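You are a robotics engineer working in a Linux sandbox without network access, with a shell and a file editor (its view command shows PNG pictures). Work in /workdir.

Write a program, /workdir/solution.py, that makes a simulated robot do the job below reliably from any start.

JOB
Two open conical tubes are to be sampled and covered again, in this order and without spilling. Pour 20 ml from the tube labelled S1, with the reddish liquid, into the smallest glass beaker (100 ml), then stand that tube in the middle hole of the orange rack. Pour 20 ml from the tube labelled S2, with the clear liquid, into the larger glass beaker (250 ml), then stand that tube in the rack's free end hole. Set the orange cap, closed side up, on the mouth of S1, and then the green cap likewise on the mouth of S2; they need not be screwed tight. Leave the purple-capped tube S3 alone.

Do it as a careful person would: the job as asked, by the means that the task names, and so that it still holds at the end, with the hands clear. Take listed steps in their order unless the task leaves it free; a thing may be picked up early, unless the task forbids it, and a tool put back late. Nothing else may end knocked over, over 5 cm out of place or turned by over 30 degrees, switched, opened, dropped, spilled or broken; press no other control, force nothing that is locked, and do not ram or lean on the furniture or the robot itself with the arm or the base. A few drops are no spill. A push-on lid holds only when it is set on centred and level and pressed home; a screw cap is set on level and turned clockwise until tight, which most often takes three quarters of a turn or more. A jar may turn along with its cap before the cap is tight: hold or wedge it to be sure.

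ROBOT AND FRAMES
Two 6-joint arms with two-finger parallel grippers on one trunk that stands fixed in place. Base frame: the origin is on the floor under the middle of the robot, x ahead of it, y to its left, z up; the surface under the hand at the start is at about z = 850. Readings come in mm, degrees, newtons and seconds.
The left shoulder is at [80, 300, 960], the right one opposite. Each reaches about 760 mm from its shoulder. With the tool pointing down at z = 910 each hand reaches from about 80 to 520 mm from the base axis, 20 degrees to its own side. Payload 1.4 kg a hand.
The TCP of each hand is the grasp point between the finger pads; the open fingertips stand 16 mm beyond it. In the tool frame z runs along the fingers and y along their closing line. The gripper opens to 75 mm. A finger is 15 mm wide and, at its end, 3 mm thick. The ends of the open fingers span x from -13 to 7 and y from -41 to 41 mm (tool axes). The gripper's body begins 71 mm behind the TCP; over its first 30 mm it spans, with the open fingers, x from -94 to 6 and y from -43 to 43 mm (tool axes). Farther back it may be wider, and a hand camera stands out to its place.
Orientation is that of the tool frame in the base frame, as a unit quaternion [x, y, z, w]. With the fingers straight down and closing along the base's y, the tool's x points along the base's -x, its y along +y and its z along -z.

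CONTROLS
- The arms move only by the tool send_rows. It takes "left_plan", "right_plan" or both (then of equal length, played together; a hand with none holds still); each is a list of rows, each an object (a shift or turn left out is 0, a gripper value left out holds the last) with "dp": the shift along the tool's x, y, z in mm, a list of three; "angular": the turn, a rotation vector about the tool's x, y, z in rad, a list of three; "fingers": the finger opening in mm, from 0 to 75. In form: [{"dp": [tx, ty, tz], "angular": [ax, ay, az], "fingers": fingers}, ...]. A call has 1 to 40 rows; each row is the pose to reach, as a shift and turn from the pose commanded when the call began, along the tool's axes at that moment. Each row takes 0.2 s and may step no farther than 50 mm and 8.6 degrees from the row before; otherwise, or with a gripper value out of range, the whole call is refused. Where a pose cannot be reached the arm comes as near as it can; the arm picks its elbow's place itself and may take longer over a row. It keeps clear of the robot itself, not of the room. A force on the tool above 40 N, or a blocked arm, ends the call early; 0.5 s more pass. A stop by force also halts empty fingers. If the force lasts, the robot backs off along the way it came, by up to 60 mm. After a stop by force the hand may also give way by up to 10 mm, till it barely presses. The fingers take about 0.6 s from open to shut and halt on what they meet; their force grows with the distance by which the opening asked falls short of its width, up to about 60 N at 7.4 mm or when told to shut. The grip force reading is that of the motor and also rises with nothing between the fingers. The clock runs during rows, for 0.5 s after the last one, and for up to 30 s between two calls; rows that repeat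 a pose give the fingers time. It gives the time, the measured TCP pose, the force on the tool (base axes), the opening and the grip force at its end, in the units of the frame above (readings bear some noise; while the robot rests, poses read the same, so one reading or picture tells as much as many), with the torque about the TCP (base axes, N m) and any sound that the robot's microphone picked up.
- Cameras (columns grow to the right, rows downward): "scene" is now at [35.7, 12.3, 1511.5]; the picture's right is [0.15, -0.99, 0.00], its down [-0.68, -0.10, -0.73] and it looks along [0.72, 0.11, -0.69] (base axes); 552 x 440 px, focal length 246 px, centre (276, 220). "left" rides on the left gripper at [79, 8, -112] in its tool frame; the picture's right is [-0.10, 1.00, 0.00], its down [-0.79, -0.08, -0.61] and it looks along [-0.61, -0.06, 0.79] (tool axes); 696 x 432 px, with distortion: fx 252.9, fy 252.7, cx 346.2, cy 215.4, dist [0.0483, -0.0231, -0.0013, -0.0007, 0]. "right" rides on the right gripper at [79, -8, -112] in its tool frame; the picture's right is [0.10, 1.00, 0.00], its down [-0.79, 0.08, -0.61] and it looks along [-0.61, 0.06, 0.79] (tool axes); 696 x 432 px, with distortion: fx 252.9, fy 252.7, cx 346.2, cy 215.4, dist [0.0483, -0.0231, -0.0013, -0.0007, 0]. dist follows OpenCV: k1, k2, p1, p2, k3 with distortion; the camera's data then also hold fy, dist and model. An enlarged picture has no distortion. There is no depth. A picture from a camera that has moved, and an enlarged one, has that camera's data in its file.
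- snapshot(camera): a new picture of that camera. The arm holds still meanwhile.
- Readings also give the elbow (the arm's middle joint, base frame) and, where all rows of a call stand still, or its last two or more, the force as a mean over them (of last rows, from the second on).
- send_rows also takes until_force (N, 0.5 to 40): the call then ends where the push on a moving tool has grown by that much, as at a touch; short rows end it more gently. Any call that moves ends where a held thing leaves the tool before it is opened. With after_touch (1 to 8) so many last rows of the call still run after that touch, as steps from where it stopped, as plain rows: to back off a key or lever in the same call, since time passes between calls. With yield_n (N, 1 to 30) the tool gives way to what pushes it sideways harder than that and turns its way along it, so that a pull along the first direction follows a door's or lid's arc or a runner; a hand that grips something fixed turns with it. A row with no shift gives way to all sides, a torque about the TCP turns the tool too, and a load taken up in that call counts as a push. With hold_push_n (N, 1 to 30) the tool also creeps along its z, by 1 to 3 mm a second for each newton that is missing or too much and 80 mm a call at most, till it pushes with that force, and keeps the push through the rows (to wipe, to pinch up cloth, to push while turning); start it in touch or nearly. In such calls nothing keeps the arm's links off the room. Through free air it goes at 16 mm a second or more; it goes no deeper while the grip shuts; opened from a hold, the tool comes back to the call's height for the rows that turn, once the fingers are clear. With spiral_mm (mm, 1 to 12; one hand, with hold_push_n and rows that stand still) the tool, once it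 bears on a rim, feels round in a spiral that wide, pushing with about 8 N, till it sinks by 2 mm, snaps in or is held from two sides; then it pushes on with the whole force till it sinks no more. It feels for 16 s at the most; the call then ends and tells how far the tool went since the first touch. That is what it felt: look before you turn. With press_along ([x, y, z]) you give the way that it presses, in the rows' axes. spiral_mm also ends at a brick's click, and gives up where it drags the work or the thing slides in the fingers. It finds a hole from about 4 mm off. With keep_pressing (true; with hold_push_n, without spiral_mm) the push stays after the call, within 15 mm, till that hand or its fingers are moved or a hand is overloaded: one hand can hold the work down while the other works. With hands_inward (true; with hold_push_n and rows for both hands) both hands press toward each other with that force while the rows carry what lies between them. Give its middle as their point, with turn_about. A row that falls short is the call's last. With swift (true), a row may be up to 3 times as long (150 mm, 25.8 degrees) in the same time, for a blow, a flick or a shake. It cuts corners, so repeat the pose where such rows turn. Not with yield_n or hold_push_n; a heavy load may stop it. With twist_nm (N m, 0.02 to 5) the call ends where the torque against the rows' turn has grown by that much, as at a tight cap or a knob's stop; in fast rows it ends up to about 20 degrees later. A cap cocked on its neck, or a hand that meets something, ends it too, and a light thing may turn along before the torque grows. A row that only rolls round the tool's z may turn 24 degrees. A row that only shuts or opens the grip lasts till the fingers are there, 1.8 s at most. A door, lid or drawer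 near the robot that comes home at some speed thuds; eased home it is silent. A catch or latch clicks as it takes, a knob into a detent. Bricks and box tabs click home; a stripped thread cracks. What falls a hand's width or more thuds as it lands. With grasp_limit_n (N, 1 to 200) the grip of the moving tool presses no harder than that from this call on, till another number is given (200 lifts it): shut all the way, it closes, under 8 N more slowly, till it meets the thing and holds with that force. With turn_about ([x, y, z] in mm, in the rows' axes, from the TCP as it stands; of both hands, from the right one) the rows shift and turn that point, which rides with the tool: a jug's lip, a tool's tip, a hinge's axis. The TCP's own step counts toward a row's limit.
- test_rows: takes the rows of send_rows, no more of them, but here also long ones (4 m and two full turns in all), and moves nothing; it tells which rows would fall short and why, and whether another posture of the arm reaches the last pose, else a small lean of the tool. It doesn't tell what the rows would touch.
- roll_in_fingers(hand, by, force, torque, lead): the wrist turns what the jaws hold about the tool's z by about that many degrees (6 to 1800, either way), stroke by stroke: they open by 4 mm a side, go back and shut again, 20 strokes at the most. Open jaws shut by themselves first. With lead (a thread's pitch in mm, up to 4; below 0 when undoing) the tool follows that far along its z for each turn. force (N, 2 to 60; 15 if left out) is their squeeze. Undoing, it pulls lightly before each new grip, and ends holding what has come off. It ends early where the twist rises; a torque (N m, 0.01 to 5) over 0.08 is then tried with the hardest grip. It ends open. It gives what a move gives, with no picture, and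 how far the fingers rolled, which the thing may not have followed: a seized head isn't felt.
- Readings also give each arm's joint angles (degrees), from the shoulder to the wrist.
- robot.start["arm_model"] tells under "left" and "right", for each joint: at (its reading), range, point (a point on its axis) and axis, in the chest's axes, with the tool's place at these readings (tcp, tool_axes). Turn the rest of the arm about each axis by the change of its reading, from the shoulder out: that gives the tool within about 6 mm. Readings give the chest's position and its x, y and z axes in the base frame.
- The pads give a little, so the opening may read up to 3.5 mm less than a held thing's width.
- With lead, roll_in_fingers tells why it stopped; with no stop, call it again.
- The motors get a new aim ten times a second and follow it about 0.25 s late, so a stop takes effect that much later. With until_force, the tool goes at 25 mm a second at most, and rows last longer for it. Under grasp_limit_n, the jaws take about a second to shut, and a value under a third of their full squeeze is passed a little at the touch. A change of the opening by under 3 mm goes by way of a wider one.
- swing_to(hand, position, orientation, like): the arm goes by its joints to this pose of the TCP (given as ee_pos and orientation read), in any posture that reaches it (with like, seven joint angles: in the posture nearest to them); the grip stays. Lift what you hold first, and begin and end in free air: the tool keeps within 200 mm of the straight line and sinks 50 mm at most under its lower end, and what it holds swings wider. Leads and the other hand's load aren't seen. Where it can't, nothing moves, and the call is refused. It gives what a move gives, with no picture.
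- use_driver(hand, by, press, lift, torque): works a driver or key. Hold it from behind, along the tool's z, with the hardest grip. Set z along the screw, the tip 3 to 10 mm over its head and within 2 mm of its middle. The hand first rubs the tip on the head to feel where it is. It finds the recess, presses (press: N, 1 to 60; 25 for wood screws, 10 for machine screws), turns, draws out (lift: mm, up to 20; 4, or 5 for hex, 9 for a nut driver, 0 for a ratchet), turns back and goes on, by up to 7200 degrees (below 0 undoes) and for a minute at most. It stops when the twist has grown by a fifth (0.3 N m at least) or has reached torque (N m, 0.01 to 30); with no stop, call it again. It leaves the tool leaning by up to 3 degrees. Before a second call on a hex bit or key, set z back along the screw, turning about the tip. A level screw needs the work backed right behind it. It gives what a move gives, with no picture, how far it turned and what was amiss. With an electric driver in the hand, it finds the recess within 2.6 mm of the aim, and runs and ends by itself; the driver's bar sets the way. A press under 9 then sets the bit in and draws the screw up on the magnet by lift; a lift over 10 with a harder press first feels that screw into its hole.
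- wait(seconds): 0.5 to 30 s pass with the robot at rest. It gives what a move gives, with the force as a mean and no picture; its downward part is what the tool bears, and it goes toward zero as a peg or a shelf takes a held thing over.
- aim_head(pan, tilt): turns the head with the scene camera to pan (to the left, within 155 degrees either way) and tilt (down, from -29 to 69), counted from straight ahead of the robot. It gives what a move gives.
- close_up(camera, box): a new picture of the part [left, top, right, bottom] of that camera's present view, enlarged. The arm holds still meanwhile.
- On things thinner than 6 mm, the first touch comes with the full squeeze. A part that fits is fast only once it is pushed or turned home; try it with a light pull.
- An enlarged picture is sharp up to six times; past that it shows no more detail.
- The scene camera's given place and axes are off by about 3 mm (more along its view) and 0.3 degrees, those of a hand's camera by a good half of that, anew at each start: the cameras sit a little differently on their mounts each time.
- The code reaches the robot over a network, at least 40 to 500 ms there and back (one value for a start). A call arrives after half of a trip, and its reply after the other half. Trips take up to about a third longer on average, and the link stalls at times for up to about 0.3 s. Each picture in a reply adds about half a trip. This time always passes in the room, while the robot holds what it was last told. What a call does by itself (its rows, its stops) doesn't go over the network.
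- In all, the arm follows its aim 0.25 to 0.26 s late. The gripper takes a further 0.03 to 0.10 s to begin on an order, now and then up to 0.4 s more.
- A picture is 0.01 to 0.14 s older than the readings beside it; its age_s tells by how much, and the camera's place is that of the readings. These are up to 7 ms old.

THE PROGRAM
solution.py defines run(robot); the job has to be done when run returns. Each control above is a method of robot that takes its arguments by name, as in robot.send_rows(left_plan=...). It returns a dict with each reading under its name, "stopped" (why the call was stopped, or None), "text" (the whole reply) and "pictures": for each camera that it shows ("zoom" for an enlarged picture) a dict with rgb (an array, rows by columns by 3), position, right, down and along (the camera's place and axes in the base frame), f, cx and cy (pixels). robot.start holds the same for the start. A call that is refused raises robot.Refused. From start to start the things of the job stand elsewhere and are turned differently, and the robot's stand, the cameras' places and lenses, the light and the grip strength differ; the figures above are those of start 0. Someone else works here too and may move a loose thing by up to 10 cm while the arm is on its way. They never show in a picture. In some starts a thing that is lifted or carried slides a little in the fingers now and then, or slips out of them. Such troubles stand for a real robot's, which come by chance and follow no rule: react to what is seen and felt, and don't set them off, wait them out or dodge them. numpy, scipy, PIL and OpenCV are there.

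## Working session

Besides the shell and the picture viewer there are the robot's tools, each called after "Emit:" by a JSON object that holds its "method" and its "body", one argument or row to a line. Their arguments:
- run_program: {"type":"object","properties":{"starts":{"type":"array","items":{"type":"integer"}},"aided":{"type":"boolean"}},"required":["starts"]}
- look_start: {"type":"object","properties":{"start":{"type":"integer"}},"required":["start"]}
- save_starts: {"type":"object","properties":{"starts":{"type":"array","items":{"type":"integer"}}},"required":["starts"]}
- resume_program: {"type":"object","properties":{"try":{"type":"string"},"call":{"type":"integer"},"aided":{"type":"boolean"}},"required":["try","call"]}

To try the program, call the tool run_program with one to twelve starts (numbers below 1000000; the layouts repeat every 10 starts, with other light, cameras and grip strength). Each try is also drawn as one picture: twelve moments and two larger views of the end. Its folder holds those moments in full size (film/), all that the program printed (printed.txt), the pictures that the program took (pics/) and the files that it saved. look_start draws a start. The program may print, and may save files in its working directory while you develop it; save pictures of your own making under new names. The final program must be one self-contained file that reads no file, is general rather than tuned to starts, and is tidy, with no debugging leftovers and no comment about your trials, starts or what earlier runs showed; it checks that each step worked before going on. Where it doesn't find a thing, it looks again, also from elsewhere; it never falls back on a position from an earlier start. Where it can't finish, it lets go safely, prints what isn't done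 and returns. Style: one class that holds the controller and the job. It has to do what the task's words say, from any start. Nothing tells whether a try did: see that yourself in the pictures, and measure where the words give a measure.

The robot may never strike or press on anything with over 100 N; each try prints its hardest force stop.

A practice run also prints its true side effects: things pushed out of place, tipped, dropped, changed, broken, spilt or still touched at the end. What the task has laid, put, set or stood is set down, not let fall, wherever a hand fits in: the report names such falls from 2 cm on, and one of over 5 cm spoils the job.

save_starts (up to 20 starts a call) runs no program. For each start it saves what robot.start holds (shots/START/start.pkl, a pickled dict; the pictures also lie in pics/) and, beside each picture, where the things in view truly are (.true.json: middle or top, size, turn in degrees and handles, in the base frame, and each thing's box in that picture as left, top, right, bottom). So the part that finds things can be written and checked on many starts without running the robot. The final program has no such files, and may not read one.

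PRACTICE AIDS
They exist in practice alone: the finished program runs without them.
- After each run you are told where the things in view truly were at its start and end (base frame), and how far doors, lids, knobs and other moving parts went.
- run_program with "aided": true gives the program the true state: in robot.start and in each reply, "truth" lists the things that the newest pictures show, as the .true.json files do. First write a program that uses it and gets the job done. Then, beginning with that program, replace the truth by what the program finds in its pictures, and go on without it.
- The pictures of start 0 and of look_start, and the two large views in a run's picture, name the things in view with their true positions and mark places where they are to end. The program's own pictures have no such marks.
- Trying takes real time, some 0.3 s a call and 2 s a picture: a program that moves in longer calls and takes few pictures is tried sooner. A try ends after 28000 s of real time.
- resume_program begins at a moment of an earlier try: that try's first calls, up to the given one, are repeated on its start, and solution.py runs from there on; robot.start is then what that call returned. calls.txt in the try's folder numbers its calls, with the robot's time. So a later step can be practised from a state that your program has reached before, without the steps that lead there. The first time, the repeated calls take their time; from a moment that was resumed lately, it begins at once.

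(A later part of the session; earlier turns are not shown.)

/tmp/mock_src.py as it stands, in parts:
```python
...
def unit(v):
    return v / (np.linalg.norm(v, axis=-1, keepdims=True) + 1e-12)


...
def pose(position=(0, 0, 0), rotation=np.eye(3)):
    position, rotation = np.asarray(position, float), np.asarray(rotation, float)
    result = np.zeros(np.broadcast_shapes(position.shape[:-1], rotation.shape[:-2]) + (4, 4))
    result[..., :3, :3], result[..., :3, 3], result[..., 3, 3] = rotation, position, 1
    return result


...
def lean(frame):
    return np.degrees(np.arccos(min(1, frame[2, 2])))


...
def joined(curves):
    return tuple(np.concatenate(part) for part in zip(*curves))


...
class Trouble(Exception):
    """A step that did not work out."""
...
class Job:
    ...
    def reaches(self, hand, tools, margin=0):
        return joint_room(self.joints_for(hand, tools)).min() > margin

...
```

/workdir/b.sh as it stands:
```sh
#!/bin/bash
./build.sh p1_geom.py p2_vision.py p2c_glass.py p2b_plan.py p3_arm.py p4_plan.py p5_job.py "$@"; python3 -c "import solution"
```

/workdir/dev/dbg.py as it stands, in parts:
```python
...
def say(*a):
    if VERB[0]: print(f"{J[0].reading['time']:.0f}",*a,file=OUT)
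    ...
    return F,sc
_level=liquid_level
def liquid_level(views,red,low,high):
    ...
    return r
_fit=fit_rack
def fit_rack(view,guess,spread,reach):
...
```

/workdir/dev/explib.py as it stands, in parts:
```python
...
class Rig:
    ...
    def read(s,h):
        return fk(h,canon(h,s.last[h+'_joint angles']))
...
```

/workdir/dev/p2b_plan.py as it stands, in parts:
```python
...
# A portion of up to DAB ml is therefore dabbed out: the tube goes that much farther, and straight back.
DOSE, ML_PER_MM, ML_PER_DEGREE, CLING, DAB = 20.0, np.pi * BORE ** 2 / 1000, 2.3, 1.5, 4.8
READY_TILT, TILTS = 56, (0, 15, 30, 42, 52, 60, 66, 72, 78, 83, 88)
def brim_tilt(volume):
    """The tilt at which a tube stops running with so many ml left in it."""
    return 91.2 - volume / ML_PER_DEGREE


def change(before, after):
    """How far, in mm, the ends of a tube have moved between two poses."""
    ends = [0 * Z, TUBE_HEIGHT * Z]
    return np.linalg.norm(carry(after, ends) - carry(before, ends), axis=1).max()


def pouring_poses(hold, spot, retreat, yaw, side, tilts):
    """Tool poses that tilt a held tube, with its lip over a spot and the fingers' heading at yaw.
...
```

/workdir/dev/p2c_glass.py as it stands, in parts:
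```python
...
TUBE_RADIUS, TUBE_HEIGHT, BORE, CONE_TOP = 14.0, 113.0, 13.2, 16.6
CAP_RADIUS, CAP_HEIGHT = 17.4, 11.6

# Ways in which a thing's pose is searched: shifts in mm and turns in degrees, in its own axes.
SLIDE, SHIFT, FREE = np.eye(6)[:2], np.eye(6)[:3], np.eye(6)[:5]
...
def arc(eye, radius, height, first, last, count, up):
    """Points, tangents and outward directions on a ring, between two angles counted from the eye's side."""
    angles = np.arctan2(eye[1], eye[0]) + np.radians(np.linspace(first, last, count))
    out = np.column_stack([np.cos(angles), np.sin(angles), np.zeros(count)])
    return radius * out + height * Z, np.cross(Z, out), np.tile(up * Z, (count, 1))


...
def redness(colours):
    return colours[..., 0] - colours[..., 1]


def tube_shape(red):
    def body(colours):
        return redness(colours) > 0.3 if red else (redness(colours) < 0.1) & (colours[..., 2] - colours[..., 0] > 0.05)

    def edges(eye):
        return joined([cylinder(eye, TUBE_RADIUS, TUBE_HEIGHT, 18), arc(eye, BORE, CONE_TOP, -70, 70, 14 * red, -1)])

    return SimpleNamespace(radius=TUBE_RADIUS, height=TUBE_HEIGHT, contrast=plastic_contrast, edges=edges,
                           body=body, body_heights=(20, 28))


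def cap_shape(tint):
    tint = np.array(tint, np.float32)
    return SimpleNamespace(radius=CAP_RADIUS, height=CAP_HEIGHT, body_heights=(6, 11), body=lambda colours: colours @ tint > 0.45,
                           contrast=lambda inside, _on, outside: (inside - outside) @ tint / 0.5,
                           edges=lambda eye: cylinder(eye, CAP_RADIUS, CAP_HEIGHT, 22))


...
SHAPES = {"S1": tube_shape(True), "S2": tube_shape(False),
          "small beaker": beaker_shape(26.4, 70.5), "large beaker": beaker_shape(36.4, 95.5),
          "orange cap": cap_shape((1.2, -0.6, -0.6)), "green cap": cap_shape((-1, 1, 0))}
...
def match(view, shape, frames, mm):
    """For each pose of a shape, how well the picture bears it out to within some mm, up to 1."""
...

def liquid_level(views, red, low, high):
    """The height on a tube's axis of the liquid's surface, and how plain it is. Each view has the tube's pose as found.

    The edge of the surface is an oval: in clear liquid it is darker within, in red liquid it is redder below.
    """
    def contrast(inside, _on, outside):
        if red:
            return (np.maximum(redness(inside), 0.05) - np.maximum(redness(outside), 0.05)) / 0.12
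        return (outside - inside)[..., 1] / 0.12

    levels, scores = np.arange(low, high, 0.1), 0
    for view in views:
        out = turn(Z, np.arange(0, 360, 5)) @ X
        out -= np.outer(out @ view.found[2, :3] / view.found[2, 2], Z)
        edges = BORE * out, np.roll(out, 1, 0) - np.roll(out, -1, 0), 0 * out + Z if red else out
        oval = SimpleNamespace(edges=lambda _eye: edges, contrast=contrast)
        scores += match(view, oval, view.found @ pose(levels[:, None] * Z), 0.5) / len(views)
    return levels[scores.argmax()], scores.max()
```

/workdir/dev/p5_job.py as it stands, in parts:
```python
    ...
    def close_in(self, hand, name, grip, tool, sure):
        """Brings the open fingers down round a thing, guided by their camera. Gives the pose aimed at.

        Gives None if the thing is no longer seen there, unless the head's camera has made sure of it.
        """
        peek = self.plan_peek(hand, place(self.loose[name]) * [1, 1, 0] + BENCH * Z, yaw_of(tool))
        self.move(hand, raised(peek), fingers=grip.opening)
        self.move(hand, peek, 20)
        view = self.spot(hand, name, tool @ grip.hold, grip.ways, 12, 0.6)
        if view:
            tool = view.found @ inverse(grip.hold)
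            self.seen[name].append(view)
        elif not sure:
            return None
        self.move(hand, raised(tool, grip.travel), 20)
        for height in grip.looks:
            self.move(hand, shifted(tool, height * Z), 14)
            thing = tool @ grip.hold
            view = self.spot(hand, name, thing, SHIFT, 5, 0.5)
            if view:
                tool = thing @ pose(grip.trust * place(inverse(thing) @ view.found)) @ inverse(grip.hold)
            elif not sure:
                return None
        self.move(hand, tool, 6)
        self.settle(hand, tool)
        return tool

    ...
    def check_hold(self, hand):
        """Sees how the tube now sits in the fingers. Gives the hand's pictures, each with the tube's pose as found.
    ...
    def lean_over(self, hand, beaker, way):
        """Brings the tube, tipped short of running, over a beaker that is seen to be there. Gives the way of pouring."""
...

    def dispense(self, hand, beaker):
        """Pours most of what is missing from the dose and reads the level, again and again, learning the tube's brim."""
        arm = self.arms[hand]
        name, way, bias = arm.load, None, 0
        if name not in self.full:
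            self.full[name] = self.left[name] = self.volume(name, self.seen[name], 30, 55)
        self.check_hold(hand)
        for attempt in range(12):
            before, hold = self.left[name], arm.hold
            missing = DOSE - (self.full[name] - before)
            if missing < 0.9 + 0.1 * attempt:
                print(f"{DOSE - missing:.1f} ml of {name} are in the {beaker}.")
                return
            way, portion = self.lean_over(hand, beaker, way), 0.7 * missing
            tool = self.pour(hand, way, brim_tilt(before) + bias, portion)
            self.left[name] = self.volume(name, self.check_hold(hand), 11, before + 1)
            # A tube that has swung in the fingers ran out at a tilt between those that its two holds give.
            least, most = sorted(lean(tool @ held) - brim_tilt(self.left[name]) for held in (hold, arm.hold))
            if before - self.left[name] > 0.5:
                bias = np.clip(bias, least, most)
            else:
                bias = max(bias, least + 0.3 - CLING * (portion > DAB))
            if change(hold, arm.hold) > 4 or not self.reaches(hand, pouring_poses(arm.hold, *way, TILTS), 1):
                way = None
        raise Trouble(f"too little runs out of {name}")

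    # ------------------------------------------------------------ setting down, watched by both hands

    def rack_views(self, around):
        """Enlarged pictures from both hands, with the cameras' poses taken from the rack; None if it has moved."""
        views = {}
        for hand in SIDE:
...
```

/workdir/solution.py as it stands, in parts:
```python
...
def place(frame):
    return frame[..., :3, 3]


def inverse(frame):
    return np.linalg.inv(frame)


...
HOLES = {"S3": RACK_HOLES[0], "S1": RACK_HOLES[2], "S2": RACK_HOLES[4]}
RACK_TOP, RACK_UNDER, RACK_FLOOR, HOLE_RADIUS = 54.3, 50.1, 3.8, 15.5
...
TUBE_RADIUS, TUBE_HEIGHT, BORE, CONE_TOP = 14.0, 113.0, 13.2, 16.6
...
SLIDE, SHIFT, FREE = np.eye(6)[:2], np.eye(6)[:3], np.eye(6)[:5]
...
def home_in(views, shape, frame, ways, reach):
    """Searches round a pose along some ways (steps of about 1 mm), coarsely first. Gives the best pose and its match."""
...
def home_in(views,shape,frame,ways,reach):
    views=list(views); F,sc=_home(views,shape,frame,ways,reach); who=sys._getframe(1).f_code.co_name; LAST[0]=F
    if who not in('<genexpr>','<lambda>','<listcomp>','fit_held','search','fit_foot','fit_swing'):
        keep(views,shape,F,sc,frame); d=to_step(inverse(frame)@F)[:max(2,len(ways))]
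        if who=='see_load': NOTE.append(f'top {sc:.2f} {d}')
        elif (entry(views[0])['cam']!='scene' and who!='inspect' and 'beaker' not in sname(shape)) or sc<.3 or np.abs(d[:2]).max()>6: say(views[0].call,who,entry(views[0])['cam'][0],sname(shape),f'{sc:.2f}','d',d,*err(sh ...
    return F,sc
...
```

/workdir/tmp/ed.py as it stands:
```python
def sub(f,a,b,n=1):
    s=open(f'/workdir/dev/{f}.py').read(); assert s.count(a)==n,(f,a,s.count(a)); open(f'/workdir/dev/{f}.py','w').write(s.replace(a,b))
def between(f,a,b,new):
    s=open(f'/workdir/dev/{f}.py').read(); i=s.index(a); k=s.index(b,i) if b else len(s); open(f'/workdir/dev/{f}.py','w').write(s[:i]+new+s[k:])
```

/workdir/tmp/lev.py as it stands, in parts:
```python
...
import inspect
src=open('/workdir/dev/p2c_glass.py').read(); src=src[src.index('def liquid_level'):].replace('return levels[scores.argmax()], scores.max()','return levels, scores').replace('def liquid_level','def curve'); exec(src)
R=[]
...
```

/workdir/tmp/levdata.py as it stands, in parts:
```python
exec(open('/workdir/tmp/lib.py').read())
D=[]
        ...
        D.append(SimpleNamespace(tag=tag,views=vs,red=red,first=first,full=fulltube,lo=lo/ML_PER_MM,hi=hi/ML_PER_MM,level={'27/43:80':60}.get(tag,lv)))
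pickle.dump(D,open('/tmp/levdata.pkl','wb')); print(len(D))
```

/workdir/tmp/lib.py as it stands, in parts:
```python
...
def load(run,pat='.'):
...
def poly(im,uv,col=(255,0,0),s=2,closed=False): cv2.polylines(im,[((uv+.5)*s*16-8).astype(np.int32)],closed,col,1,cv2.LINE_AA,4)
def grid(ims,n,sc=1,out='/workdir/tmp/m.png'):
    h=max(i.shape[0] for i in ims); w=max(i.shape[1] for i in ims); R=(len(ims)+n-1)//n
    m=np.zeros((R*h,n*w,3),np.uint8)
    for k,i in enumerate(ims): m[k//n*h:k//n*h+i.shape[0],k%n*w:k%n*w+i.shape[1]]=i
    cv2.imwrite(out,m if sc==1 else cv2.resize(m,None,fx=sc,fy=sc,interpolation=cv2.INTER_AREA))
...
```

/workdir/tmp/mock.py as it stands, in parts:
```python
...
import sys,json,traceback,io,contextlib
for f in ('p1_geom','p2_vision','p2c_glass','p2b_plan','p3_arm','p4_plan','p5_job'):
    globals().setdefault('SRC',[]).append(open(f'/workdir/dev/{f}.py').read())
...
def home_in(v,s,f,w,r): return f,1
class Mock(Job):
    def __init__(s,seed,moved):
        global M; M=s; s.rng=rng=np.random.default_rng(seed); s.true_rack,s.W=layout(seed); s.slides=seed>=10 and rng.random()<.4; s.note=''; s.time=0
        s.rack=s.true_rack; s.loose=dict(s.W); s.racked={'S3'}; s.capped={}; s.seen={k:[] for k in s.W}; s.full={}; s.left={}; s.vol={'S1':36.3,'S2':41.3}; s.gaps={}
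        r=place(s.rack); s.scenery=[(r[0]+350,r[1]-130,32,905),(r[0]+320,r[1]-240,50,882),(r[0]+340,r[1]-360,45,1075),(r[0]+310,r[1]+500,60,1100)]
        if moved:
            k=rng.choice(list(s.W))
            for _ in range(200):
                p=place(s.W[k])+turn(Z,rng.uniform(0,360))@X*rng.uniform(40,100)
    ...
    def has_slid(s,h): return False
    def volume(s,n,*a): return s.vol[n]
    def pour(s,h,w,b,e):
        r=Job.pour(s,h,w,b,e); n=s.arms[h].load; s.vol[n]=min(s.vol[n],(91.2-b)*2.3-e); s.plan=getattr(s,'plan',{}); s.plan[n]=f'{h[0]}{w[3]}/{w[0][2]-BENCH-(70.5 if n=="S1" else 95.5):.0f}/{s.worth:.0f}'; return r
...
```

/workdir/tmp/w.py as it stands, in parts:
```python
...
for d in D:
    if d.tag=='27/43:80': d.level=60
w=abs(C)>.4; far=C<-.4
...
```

```bash
cd /workdir && cat > tmp/edit32.py <<'EOF'
import sys; sys.path.insert(0,'/workdir/tmp')
from ed import *
between('p2c_glass','def liquid_level(',None,'''def volume(views, surface, least, most):
    """The ml that pictures show in a tube, counted as if its bore went down to its foot; None if they do not show it.

    Each view has the tube's pose as found.
    """
    amounts, scores = np.arange(least, most, 0.05), 0
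    for view in views:
        level = np.eye(3) - np.outer(Z, view.found[2, :3] / view.found[2, 2] - Z)
        scores += match(view, surface, view.found @ pose(amounts[:, None] / ML_PER_MM * Z, level), 0.5) / len(views)
    return amounts[scores.argmax()] if scores.max() > 0.18 else None
''')
sub('p2c_glass','''CAP_RADIUS, CAP_HEIGHT = 17.4, 11.6
''','''CAP_RADIUS, CAP_HEIGHT = 17.4, 11.6
ML_PER_MM = np.pi * BORE ** 2 / 1000
''')
sub('p2c_glass','''def cap_shape(tint):''','''def surface_shape(red):
    """The near and far edges of a liquid's surface. Clear liquid is darker between them, red liquid is redder below."""
    def edges(eye):
        points, tangents, up = joined([arc(eye, BORE, 0, middle - 66, middle + 66, 27, 1) for middle in (0, 180)])
        return points, tangents, up if red else unit(points)

    def red_above(colours, floor):
        return np.maximum(redness(colours) - floor, 0) / 0.08

    if not red:
        return SimpleNamespace(edges=edges, contrast=lambda inside, _on, outside: (outside - inside)[..., 1] / 0.12)
    higher = SimpleNamespace(edges=lambda eye: arc(eye, BORE, 3.5, 114, 246, 27, 1),
                             contrast=lambda _inside, on, _outside: red_above(on, 0.1))
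    return SimpleNamespace(edges=edges, lacks=higher,
                           contrast=lambda inside, _on, outside: red_above(inside, 0.05) - red_above(outside, 0.05))


def cap_shape(tint):''')
sub('p2c_glass','body=body, body_heights=(20, 28))','body=body, body_heights=(20, 28), surface=surface_shape(red))')
sub('p2b_plan','DOSE, ML_PER_MM, ML_PER_DEGREE, CLING, DAB = 20.0, np.pi * BORE ** 2 / 1000, 2.3, 1.5, 4.8','DOSE, ML_PER_DEGREE, CLING, DAB = 20.0, 2.3, 1.5, 4.8')
between('p5_job','    def volume(','    # ------------------------------------------------------------ setting down','''    def dispense(self, hand, beaker):
        """Pours most of what is missing from the dose and reads the level, again and again, learning the tube's brim."""
        arm, views = self.arms[hand], self.check_hold(hand)
        name, surface, way, bias = arm.load, SHAPES[arm.load].surface, None, 0
        if name not in self.full:
            self.full[name] = self.left[name] = volume(self.seen[name], surface, 30, 55) or volume(views, surface, 30, 55)
        if not self.full[name]:
            raise Trouble(f"the level in {name} is not to be read")
        for attempt in range(12):
            before, hold = self.left[name], arm.hold
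            missing = DOSE - (self.full[name] - before)
            if missing < 0.9 + 0.1 * attempt:
                print(f"{DOSE - missing:.1f} ml of {name} are in the {beaker}.")
                return
            way, portion = self.lean_over(hand, beaker, way), 0.7 * missing
            tool = self.pour(hand, way, brim_tilt(before) + bias, portion)
            left = volume(self.check_hold(hand), surface, 11, self.full[name] + 1)
            self.left[name] = left or before
            # A tube that has swung in the fingers ran out at a tilt between those that its two holds give.
            least, most = sorted(lean(tool @ held) - brim_tilt(self.left[name]) for held in (hold, arm.hold))
            if left is None:        # the level is still behind the label
                bias += 0.4
            elif abs(before - left) < 0.5:
                bias = max(bias, least + 0.3 - CLING * (portion > DAB))
            else:
                bias = np.clip(bias, least, most)
            if change(hold, arm.hold) > 4 or not self.reaches(hand, pouring_poses(arm.hold, *way, TILTS), 1):
                way = None
        raise Trouble(f"too little runs out of {name}")

''')
between('dbg','_level=liquid_level','_fit=fit_rack','''_vol=volume
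def volume(views,sf,lo,hi):
    r=_vol(views,sf,lo,hi); lv=(r or 0)/ML_PER_MM
    sc=np.mean([match(v,sf,v.found@pose([lv*Z],np.eye(3)-np.outer(Z,v.found[2,:3]/v.found[2,2]-Z)),.5) for v in views])
    say('LEVEL',[v.call for v in views],f'{lv:.1f} {sc:.2f}',*[f'{(_vol([v],sf,lo,hi) or 0)/ML_PER_MM:.1f}' for v in views])
    for v in views: v.level=lv
    return r
''')
sub('p5_job','grip.ways, 12, 0.6)','grip.ways, 12, 0.55)')
EOF
python3 tmp/edit32.py; sed -i "s|^    def volume(s,n,\*a): return s.vol\[n\]||; s|^class Mock(Job):|def volume(v,sf,*a): return M.vol['S1' if sf is SHAPES['S1'].surface else 'S2']\nclass Mock(Job):|" tmp/mock.py; python3 tmp/mock.py 0 5 0 q
cat > tmp/lev4.py <<'EOF'
exec(open('/workdir/tmp/lib.py').read())
src=open('/workdir/dev/p2c_glass.py').read(); exec(src[src.index('def volume'):].replace('return amounts[scores.argmax()] if scores.max() > 0.18 else None','return amounts/ML_PER_MM,scores').replace('def volume','def curve'))
R={}
for d in pickle.load(open('/tmp/levdata.pkl','rb')):
    if d.tag=='27/43:80': d.level=60
    for v in d.views: v.rgb=v.rgb.astype(np.float32)
    l,s=curve(d.views,SHAPES['S1' if d.red else 'S2'].surface,d.lo*ML_PER_MM,d.hi*ML_PER_MM); k=s.argmax(); far=abs(l-d.level)>3.5
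    if d.full: far&=l<58
    R.setdefault((d.red,d.first,d.full),[]).append((l[k]-d.level,s[k],s[far].max(),d.tag))
    for v in d.views: v.rgb=None; v.blurs={}
for k,r in R.items():
    a=np.array([x[:3] for x in r]); ok=abs(a[:,0])<2
    print(k,len(r),f'd {a[ok,0].mean():.2f}±{a[ok,0].std():.2f} peak {a[ok,1].min():.2f} false {a[:,2].max():.2f} margin {(a[ok,1]-a[ok,2]).min():.2f}',[(x[3],round(x[0],1),round(x[1],2)) for x in r if abs(x[0])>=2])
EOF
python3 tmp/lev4.py
```

```text
bad 0
(True, True, False) 24 d 0.15±0.12 peak 0.31 false 0.17 margin 0.22 []
(True, False, True) 24 d 0.50±0.38 peak 0.09 false 0.18 margin 0.01 [('27/47:58', np.float64(-11.2), np.float32(0.1)), ('33/77:59', np.float64(-10.7), np.float32(0.09))]
(True, False, False) 58 d 0.09±0.07 peak 0.20 false 0.09 margin 0.11 []
(False, True, False) 24 d -0.03±0.17 peak 0.46 false 0.45 margin 0.17 []
(False, False, True) 24 d 0.42±0.41 peak 0.16 false 0.14 margin 0.05 [('33/76:164', np.float64(-2.4), np.float32(0.18))]
(False, False, False) 66 d -0.00±0.07 peak 0.33 false 0.23 margin 0.15 []
```

```bash
cd /workdir && cat > tmp/w.py <<'EOF'
exec(open('/workdir/tmp/lib.py').read())
for r in sorted(glob.glob('/workdir/runs/03[13]*')):
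    n=r.split('/')[-1]; e=load(n,'z .*find_rack')[-1]; v=e['view']; R=e['rackfit']; o=[]
    for cap,h in (('orange cap','S1'),('green cap','S2')):
        for hh in (HOLES[h],42):
            F=R@pose((0,hh,RACK_FLOOR+TUBE_HEIGHT-4)); G,s=home_in([v],SHAPES[cap],F,SLIDE,8); o+=[round(float(s),2),place(inverse(F)@G)[:2]]
    print(n,*o)
EOF
python3 tmp/w.py; ./b.sh; awk 'length>120{c++} END{print c" long lines of "NR}' solution.py; python3 -m pyflakes solution.py; python3 -m vulture solution.py; python3 -m pycodestyle --version
```

```text
031_start70 0.82 [ 0.67 -0.75] 0.05 [9.75 5.67] -0.0 [-4.17 -9.08] 0.07 [-2.67 -7.42]
031_start71 0.88 [-0.17 -0.08] 0.11 [-9.67  9.58] 0.71 [-0.17  0.33] 0.11 [ 4.17 -7.25]
031_start72 0.83 [-1.75  1.42] 0.19 [-8.58  9.58] 0.75 [-1.   -0.33] 0.11 [ 8.67 -6.92]
031_start73 0.91 [-1.    0.75] 0.08 [9.75 7.83] 0.78 [ 1.17 -0.33] 0.11 [ 4.67 -6.67]
033_start74 0.84 [-1.83  1.25] 0.18 [-8.92  9.5 ] 0.74 [ 0.25 -0.42] 0.11 [ 8.25 -7.08]
033_start75 0.88 [-1.17  1.5 ] 0.1 [-7.67  8.92] 0.7 [-1.5   1.08] 0.1 [ 3.58 -5.  ]
033_start76 0.89 [-2.    1.92] 0.09 [-5.5   6.83] 0.75 [ 0.75 -0.83] 0.1 [ 4.17 -4.33]
033_start77 0.84 [-2.33  1.42] 0.12 [-9.75  8.  ] 0.66 [-0.58 -1.  ] 0.11 [ 3.17 -5.92]
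033_start78 0.83 [-2.33  1.17] 0.09 [-8.17  7.33] 0.63 [-0.83 -0.17] 0.1 [ 2.92 -5.5 ]
033_start79 0.91 [0.58 0.75] 0.08 [-7.42  9.75] 0.74 [-1.33  1.42] 0.12 [ 3.83 -6.42]
28 long lines of 1412
python3.13: No module named pyflakes
python3.13: No module named vulture
python3.13: No module named pycodestyle
```

```bash
cd /workdir && ls && wc -l dev/*.py solution.py && cat b.sh
```

```text
b.sh
build.sh
dev
old
pics
runs
shots
solution.py
start0
tmp
   111 dev/dbg.py
    15 dev/e1.py
    28 dev/e10.py
    21 dev/e11.py
    15 dev/e12.py
    14 dev/e13.py
    11 dev/e14.py
    14 dev/e15.py
    10 dev/e2.py
    39 dev/e3.py
    57 dev/e4.py
    97 dev/e5.py
    95 dev/e6.py
    20 dev/e7.py
    12 dev/e8.py
    15 dev/e9.py
    35 dev/explib.py
    38 dev/kin.py
   151 dev/p1_geom.py
   186 dev/p2_vision.py
   115 dev/p2b_plan.py
   203 dev/p2c_glass.py
   273 dev/p3_arm.py
    80 dev/p4_plan.py
   404 dev/p5_job.py
   135 dev/vis0.py
  1412 solution.py
  3606 total
#!/bin/bash
./build.sh p1_geom.py p2_vision.py p2c_glass.py p2b_plan.py p3_arm.py p4_plan.py p5_job.py "$@"; python3 -c "import solution"
```

```bash
cd /workdir && cat dev/p5_job.py
```

```text
    # ------------------------------------------------------------ picking up

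    def pick_up(self, name):
        """Takes a thing from the bench and gives the hand that has it."""
        doubted = np.full(3, np.inf)
        for _ in range(6):
            self.survey(name)
            point = place(self.loose[name])
            worth, hand, grip, tool = self.plan_pick(name, point)
            if worth < -2:
                raise Trouble(f"there is no room to take {name}")
            sure, doubted = np.linalg.norm(point - doubted) < 3, point
            tool = self.close_in(hand, name, grip, tool, sure)
            if tool is not None and self.take(hand, name, grip, tool):
                return hand
            self.park(hand)
        raise Trouble(f"{name} could not be picked up")

    def close_in(self, hand, name, grip, tool, sure):
        """Brings the open fingers down round a thing, guided by their camera. Gives the pose aimed at.

        Gives None if the thing is no longer seen there, unless the head's camera has made sure of it.
        """
        peek = self.plan_peek(hand, place(self.loose[name]) * [1, 1, 0] + BENCH * Z, yaw_of(tool))
        self.move(hand, raised(peek), fingers=grip.opening)
        self.move(hand, peek, 20)
        view = self.spot(hand, name, tool @ grip.hold, grip.ways, 12, 0.55)
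        if view:
            tool = view.found @ inverse(grip.hold)
            self.seen[name].append(view)
        elif not sure:
            return None
        self.move(hand, raised(tool, grip.travel), 20)
        for height in grip.looks:
            self.move(hand, shifted(tool, height * Z), 14)
            thing = tool @ grip.hold
            view = self.spot(hand, name, thing, SHIFT, 5, 0.5)
            if view:
                tool = thing @ pose(grip.trust * place(inverse(thing) @ view.found)) @ inverse(grip.hold)
            elif not sure:
                return None
        self.move(hand, tool, 6)
        self.settle(hand, tool)
        return tool

    def take(self, hand, name, grip, tool):
        """Shuts the fingers on a thing and lifts it. Tells whether it was between them."""
        arm = self.arms[hand]
        meant = self.tool(hand) @ grip.hold
        standing = pose(place(tool @ grip.hold), upright(meant)[:3, :3])
        arm.hold, arm.grip = grip.hold @ from_step(to_step(inverse(meant) @ standing) * UNPINCHED), grip
        self.set_fingers(hand, 0, grasp_limit_n=grip.force)
        self.set_fingers(hand, None)
        if not self.holds(hand, name):
            self.set_fingers(hand, grip.opening)
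            return False
        arm.load = name
        if name in self.loose:
            arm.origin = place(self.loose.pop(name))
        self.move(hand, shifted(self.tool(hand), 12 * Z), 3)
        self.rise(hand, 12)
        return True

    def let_go(self, hand):
        """Opens the fingers by stages, so that neither takes the thing along, and goes up."""
        arm = self.arms[hand]
        width, arm.load = 2 * SHAPES[arm.load].radius, None
        for more in (4, 10, RELEASE):
            self.set_fingers(hand, width + more)
        self.rise(hand, 10)

    def put_back(self, hand):
        """Stands what a hand holds where it was taken from."""
        arm = self.arms[hand]
        worth, tool = self.plan_reach(hand, arm.origin, arm.hold, 2 * SHAPES[arm.load].radius + RELEASE, [])
        if worth < -2:
            raise Trouble(f"there is no room to put {arm.load} back")
        self.move(hand, raised(tool, arm.grip.travel), 20)
        self.move(hand, shifted(tool, 15 * Z), 12)
        self.move(hand, tool, 3)
        self.let_go(hand)
        self.park(hand)

    def take_anew(self, hand, mm):
        """Puts a tube back, to be picked up again, if it has slid in the fingers by more than so much."""
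        if change(self.arms[hand].grip.hold, self.arms[hand].hold) > mm:
            self.put_back(hand)
            raise Slipped("the tube keeps sliding in the fingers")

    def check_hold(self, hand):
        """Sees how the tube now sits in the fingers. Gives the hand's pictures, each with the tube's pose as found.

        The hand's camera has it before the bare bench at two leans, and the head's camera sees it from the side.
        """
        arm, side, views = self.arms[hand], SIDE[hand], []
        aside, mount = place(self.rack)[1] + 335 * side, self.mount(hand, arm.errors)
        self.rise(hand)
        for camera, y, z, yaw, pitch in ((hand, aside, TRAVEL, 0, 54), (hand, aside, TRAVEL - 35, 0, 75),
                                         ("scene", 0.75 * aside, TRAVEL, -20 * side, 56)):
            self.move(hand, pose((400, y, z), heading(yaw, pitch)), 20)
            tube = self.tool(hand) @ arm.hold
            views.append(self.look(camera, extent(TUBE_ENDS, tube), 0.3))
        swing, plain = fit_swing(views.pop(), tube)
        hold, score = fit_foot([SimpleNamespace(**{**vars(view), "frame": mount}) for view in views], arm.hold @ swing)
        if min(score, plain) < 0.4:
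            raise Trouble(f"{arm.load} is not to be made out between the fingers")
        arm.hold = hold
        for view in views:
            view.found = view.frame @ inverse(mount) @ hold
        return views

    # ------------------------------------------------------------ pouring

    def tip(self, hand, way, start, stop, step):
        tilts = np.linspace(start, stop, 2 + int(abs(stop - start) / step))[1:]
        self.follow(hand, pouring_poses(self.arms[hand].hold, *way, tilts))

    def lean_over(self, hand, beaker, way):
        """Brings the tube, tipped short of running, over a beaker that is seen to be there. Gives the way of pouring."""
        arm, doubted = self.arms[hand], np.full(3, np.inf)
        for _ in range(5):
            fresh, sure = way is None, False
            if fresh:
                self.park(hand)
                self.survey(beaker)
                worth, way = self.plan_pour(hand, arm.load, beaker, arm.hold)
                self.take_anew(hand, 16 if worth > 4 else 5)
                if worth < -12:
                    raise Trouble(f"there is no room to pour into the {beaker}")
                sure, doubted = np.linalg.norm(place(self.loose[beaker]) - doubted) < 3, place(self.loose[beaker])
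            self.move(hand, pouring_poses(arm.hold, *way, [0])[0], 20)
            self.tip(hand, way, 0, READY_TILT, 4)
            foot = pose(way[0] * [1, 1, 0] + BENCH * Z)
            view = self.spot(hand, beaker, foot, SLIDE, 12 if fresh else 4, 0.15)
            if view and fresh:
                return way[0] + place(view.found) - place(foot), *way[1:]
            if view or sure:
                return way
            self.tip(hand, way, READY_TILT, 0, 4)
            way = None
        raise Trouble(f"the {beaker} does not stay in place")

    def pour(self, hand, way, brim, portion):
        """Tips the tube slowly past its brim to let out so many ml. Gives the tool's pose that this amounts to."""
        hold, end = self.arms[hand].hold, brim + portion / ML_PER_DEGREE
        self.tip(hand, way, READY_TILT, brim - 3, 2)
        if portion > DAB:
            self.tip(hand, way, brim - 3, end, 0.4)
            self.reading = self.robot.wait(seconds=2.5)
            reached = self.tool(hand)
            self.tip(hand, way, end, READY_TILT, 4)
        else:
            down, back = np.arange(end + CLING, brim - 3, -0.4)[::-1], np.arange(end + CLING, READY_TILT, -2)
            self.follow(hand, pouring_poses(hold, *way, [*down, *back]))
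            reached = pouring_poses(hold, *way, [end])[0]
        self.tip(hand, way, READY_TILT, 0, 4)
        return reached

    def dispense(self, hand, beaker):
        """Pours most of what is missing from the dose and reads the level, again and again, learning the tube's brim."""
        arm, views = self.arms[hand], self.check_hold(hand)
        name, surface, way, bias = arm.load, SHAPES[arm.load].surface, None, 0
        if name not in self.full:
            self.full[name] = self.left[name] = volume(self.seen[name], surface, 30, 55) or volume(views, surface, 30, 55)
        if not self.full[name]:
            raise Trouble(f"the level in {name} is not to be read")
        for attempt in range(12):
            before, hold = self.left[name], arm.hold
            missing = DOSE - (self.full[name] - before)
            if missing < 0.9 + 0.1 * attempt:
                print(f"{DOSE - missing:.1f} ml of {name} are in the {beaker}.")
                return
            way, portion = self.lean_over(hand, beaker, way), 0.7 * missing
            tool = self.pour(hand, way, brim_tilt(before) + bias, portion)
            left = volume(self.check_hold(hand), surface, 11, self.full[name] + 1)
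            self.left[name] = left or before
            # A tube that has swung in the fingers ran out at a tilt between those that its two holds give.
            least, most = sorted(lean(tool @ held) - brim_tilt(self.left[name]) for held in (hold, arm.hold))
            if left is None:        # the level is still behind the label
                bias += 0.4
            elif abs(before - left) < 0.5:
                bias = max(bias, least + 0.3 - CLING * (portion > DAB))
            else:
                bias = np.clip(bias, least, most)
            if change(hold, arm.hold) > 4 or not self.reaches(hand, pouring_poses(arm.hold, *way, TILTS), 1):
                way = None
        raise Trouble(f"too little runs out of {name}")

    # ------------------------------------------------------------ setting down, watched by both hands

    def rack_views(self, around):
        """Enlarged pictures from both hands, with the cameras' poses taken from the rack; None if it has moved."""
        views = {}
        for hand in SIDE:
            wide = self.look(hand)
            fit = fit_rack(wide, self.rack, [6, 6, 3, 0.7, 0.7, 1.5], 14)
            if not fit or np.linalg.norm(place(fit.frame) - place(self.rack)) > 12:
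                return None
            views[hand] = self.look(hand, around)
            views[hand].frame = self.rack @ inverse(fit.frame) @ wide.frame
        return views

    def opening(self, name, tube):
        """Where a tube enters its hole or, once it stands there, where its mouth is."""
        return carry(tube, (TUBE_HEIGHT if name in self.racked else RACK_TOP - RACK_FLOOR) * Z)

    def see_load(self, hand, name):
        """How far the load's foot is from the opening for the tube name; None if something is not where it should be."""
        arm, tube = self.arms[hand], self.hole(name)
        shape = SHAPES[arm.load]
        views = self.rack_views(np.vstack([extent(shape, self.tool(hand) @ arm.hold), carry(tube, 45 * Z)]))
        if not views:
            return None
        own = views[hand].frame @ inverse(self.mount(hand, arm.errors))
        frame, score = fit_held(views.values(), shape, own @ arm.hold)
        if name in self.racked:
            tube, plain = home_in(views.values(), TUBE_TOP, tube, SLIDE, 4)
            score = min(score, plain)
        if score < 0.3:
            return None
        arm.hold = inverse(own) @ frame
        return place(frame) - self.opening(name, tube)

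    def tool_for(self, hand, point, entry=np.eye(4)):
        """The tool's pose, facing as it does now, that has its load upright on a point, or so much off that."""
        hold = self.arms[hand].hold
        return pose(point, upright(self.tool(hand) @ hold)[:3, :3]) @ entry @ inverse(hold)

    def line_up(self, hand, name, depth):
        """Brings the load over the opening for the tube name, facing so that there is room to go some depth lower.

        Gives the opening's place, or None if something is not where it should be.
        """
        arm, other = self.arms[hand], OTHER[hand]
        goal, entry = self.opening(name, self.hole(name)), arm.grip.entry
        worth, tool = self.plan_reach(hand, goal, arm.hold, 2 * SHAPES[arm.load].radius + RELEASE, [name],
                                      entry, depth, -SIDE[hand] * np.arange(-25, 41, 5.0))
        if worth < -2:
            raise Trouble(f"there is no room to set {arm.load} down")
        self.move(hand, raised(tool, arm.grip.travel), 20)
        self.move(other, self.plan_watch(other, goal, yaw_of(tool) + 90 * SIDE[hand]), fingers=75)
        for look, height in enumerate((23, 0, 0, 0, 0)):
            tool = self.tool_for(hand, goal + height * Z, entry)
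            if look < 2:
                self.move(hand, tool, 8)
            if look > 0:
                self.settle(hand, tool, place(arm.hold), 0.55)
            miss = self.see_load(hand, name)
            if miss is None:
                return None
            goal = place(self.tool(hand) @ arm.hold) - miss
            off = place(self.tool_for(hand, goal, entry) @ arm.hold) - goal - miss
            if look > 0 and np.linalg.norm(off[:2]) < 0.7 + 0.15 * look:
                break
        return goal

    def height_over(self, hand, point):
        return place(self.tool(hand) @ self.arms[hand].hold)[2] - point[2]

    def hook(self, hand, opening):
        """Dips the tilted load's low edge past the rim of an opening, draws it into line, and levels it."""
        arm = self.arms[hand]
        self.dip(hand, place(arm.hold), self.height_over(hand, opening) + 0.4 * arm.grip.sink)
        self.move(hand, self.tool_for(hand, opening, pose((0.7, 0, -0.4 * arm.grip.sink), arm.grip.entry[:3, :3])), 0.7)
        self.move(hand, self.tool_for(hand, opening - arm.grip.sink * Z), 1, 1.5)

    def lower_tube(self, hand, name):
        """Lowers a tube into its hole, to the floor or as far as the fingertips allow. Tells whether it went in."""
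        def depth():
            return min(RACK_TOP - RACK_FLOOR + 1, carry(inverse(self.arms[hand].hold), FINGERTIP)[2] - 1.5)

        hole = self.line_up(hand, name, depth() - 3)
        if hole is None:
            return False
        self.hook(hand, hole)
        if self.height_over(hand, hole) > -4:
            return False
        self.move(hand, self.tool_for(hand, hole - depth() * Z), 5)
        return self.height_over(hand, hole) < 5 - depth()

    def lower_cap(self, hand, name):
        """Lowers a cap over a tube's rim. Tells whether it is seen to have gone on."""
        for _ in range(4):
            mouth = self.line_up(hand, name, 3)
            if mouth is None:
                return False
            self.hook(hand, mouth)
            miss = self.see_load(hand, name)
            if self.height_over(hand, mouth) < -1 if miss is None else miss[2] < -0.7:
                return True
            self.rise(hand, 5)
        return False

    def withdraw(self, hand):
        self.rise(hand, 8)
        self.park(OTHER[hand])
        self.park(hand)

    def inspect(self, name, shape, frame):
        """Sees with both hands how a thing that has been let go sits at a tube's hole. Gives its pose, or None."""
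        for hand in SIDE:
            self.move(hand, self.plan_watch(hand, place(frame), -45 * SIDE[hand]), 20, fingers=75)
        views = self.rack_views(np.vstack([extent(shape, frame), carry(self.hole(name), 45 * Z)]))
        for hand in SIDE:
            self.park(hand)
        found, score = home_in(views.values(), shape, frame, FREE, 4) if views else (None, 0)
        return found if score > 0.3 else None

    def stand_in_rack(self, hand, name):
        for _ in range(5):
            self.survey()
            self.take_anew(hand, 16)
            if self.lower_tube(hand, name):
                break
            self.withdraw(hand)
            self.check_hold(hand)
        else:
            raise Trouble(f"{name} does not go into the rack")
        self.let_go(hand)
        self.racked.add(name)
        self.withdraw(hand)
        self.find_rack()
        if self.inspect(name, TUBE_TOP, self.hole(name)) is None:
            raise Trouble(f"{name} is not seen standing in the rack")

    def cover(self, hand, name):
        cap, grip = self.arms[hand].load, self.arms[hand].grip
        for _ in range(5):
            if not self.lower_cap(hand, name):
                self.withdraw(hand)
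                self.survey()
                continue
            self.let_go(hand)
            self.withdraw(hand)
            self.find_rack()
            mouth = self.opening(name, self.hole(name))
            found = self.inspect(name, SHAPES[cap], pose(mouth - 4 * Z))
            if found is None:
                raise Slipped(f"the {cap} does not stay on {name}")
            miss = place(found) - mouth
            if np.linalg.norm(miss[:2]) < 4.5 and miss[2] < -1.5 and lean(found) < 8:
                self.capped[cap] = name
                return
            _, tool = self.plan_reach(hand, place(found), grip.hold, grip.opening, [name])
            self.move(hand, raised(tool, grip.travel), fingers=grip.opening)
            self.move(hand, tool, 5)
            self.settle(hand, tool)
            if not self.take(hand, cap, grip, tool):
                break
        raise Trouble(f"the {cap} does not go onto {name}")

    # ------------------------------------------------------------ the job

    def get_ready(self):
        for hand in SIDE:
            self.move(hand, shifted(self.tool(hand), 70 * Z))
            self.move(hand, pose((345, 340 * SIDE[hand], TRAVEL), heading(0, 56)))
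        self.reading = self.robot.aim_head(pan=0, tilt=48)
        self.find_rack()
        for hand in SIDE:
            self.calibrate(hand)

    def with_load(self, name, action, target):
        """Does something with a thing in the hand, which is picked up first, and again if it slips away."""
        for left in (3, 2, 1, 0):
            try:
                return action(next((hand for hand in SIDE if self.arms[hand].load == name), None) or self.pick_up(name), target)
            except Slipped:
                if not left:
                    raise
                for hand in SIDE:
                    self.park(hand)

    def give_up(self):
        """Puts back what a hand still holds, and takes the hands out of the way."""
        for hand, arm in self.arms.items():
            try:
                self.park(hand)
                if arm.load:
                    self.put_back(hand)
            except (Trouble, self.robot.Refused) as trouble:
                print(f"The {hand} hand stays where it is: {trouble}.")

    def run(self):
        steps = [("pour 20 ml from S1 into the small beaker", "S1", self.dispense, "small beaker"),
                 ("stand S1 in the middle hole", "S1", self.stand_in_rack, "S1"),
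                 ("pour 20 ml from S2 into the large beaker", "S2", self.dispense, "large beaker"),
                 ("stand S2 in the free end hole", "S2", self.stand_in_rack, "S2"),
                 ("set the orange cap on S1", "orange cap", self.cover, "S1"),
                 ("set the green cap on S2", "green cap", self.cover, "S2")]
        try:
            self.get_ready()
            while steps:
                self.with_load(*steps[0][1:])
                steps.pop(0)
            print("Both tubes are sampled, in the rack and covered.")
        except (Trouble, self.robot.Refused) as trouble:
            self.give_up()
            print(f"Stopped: {trouble}. Not done: {'; '.join(step[0] for step in steps)}.")


def run(robot):
    Job(robot).run()
```

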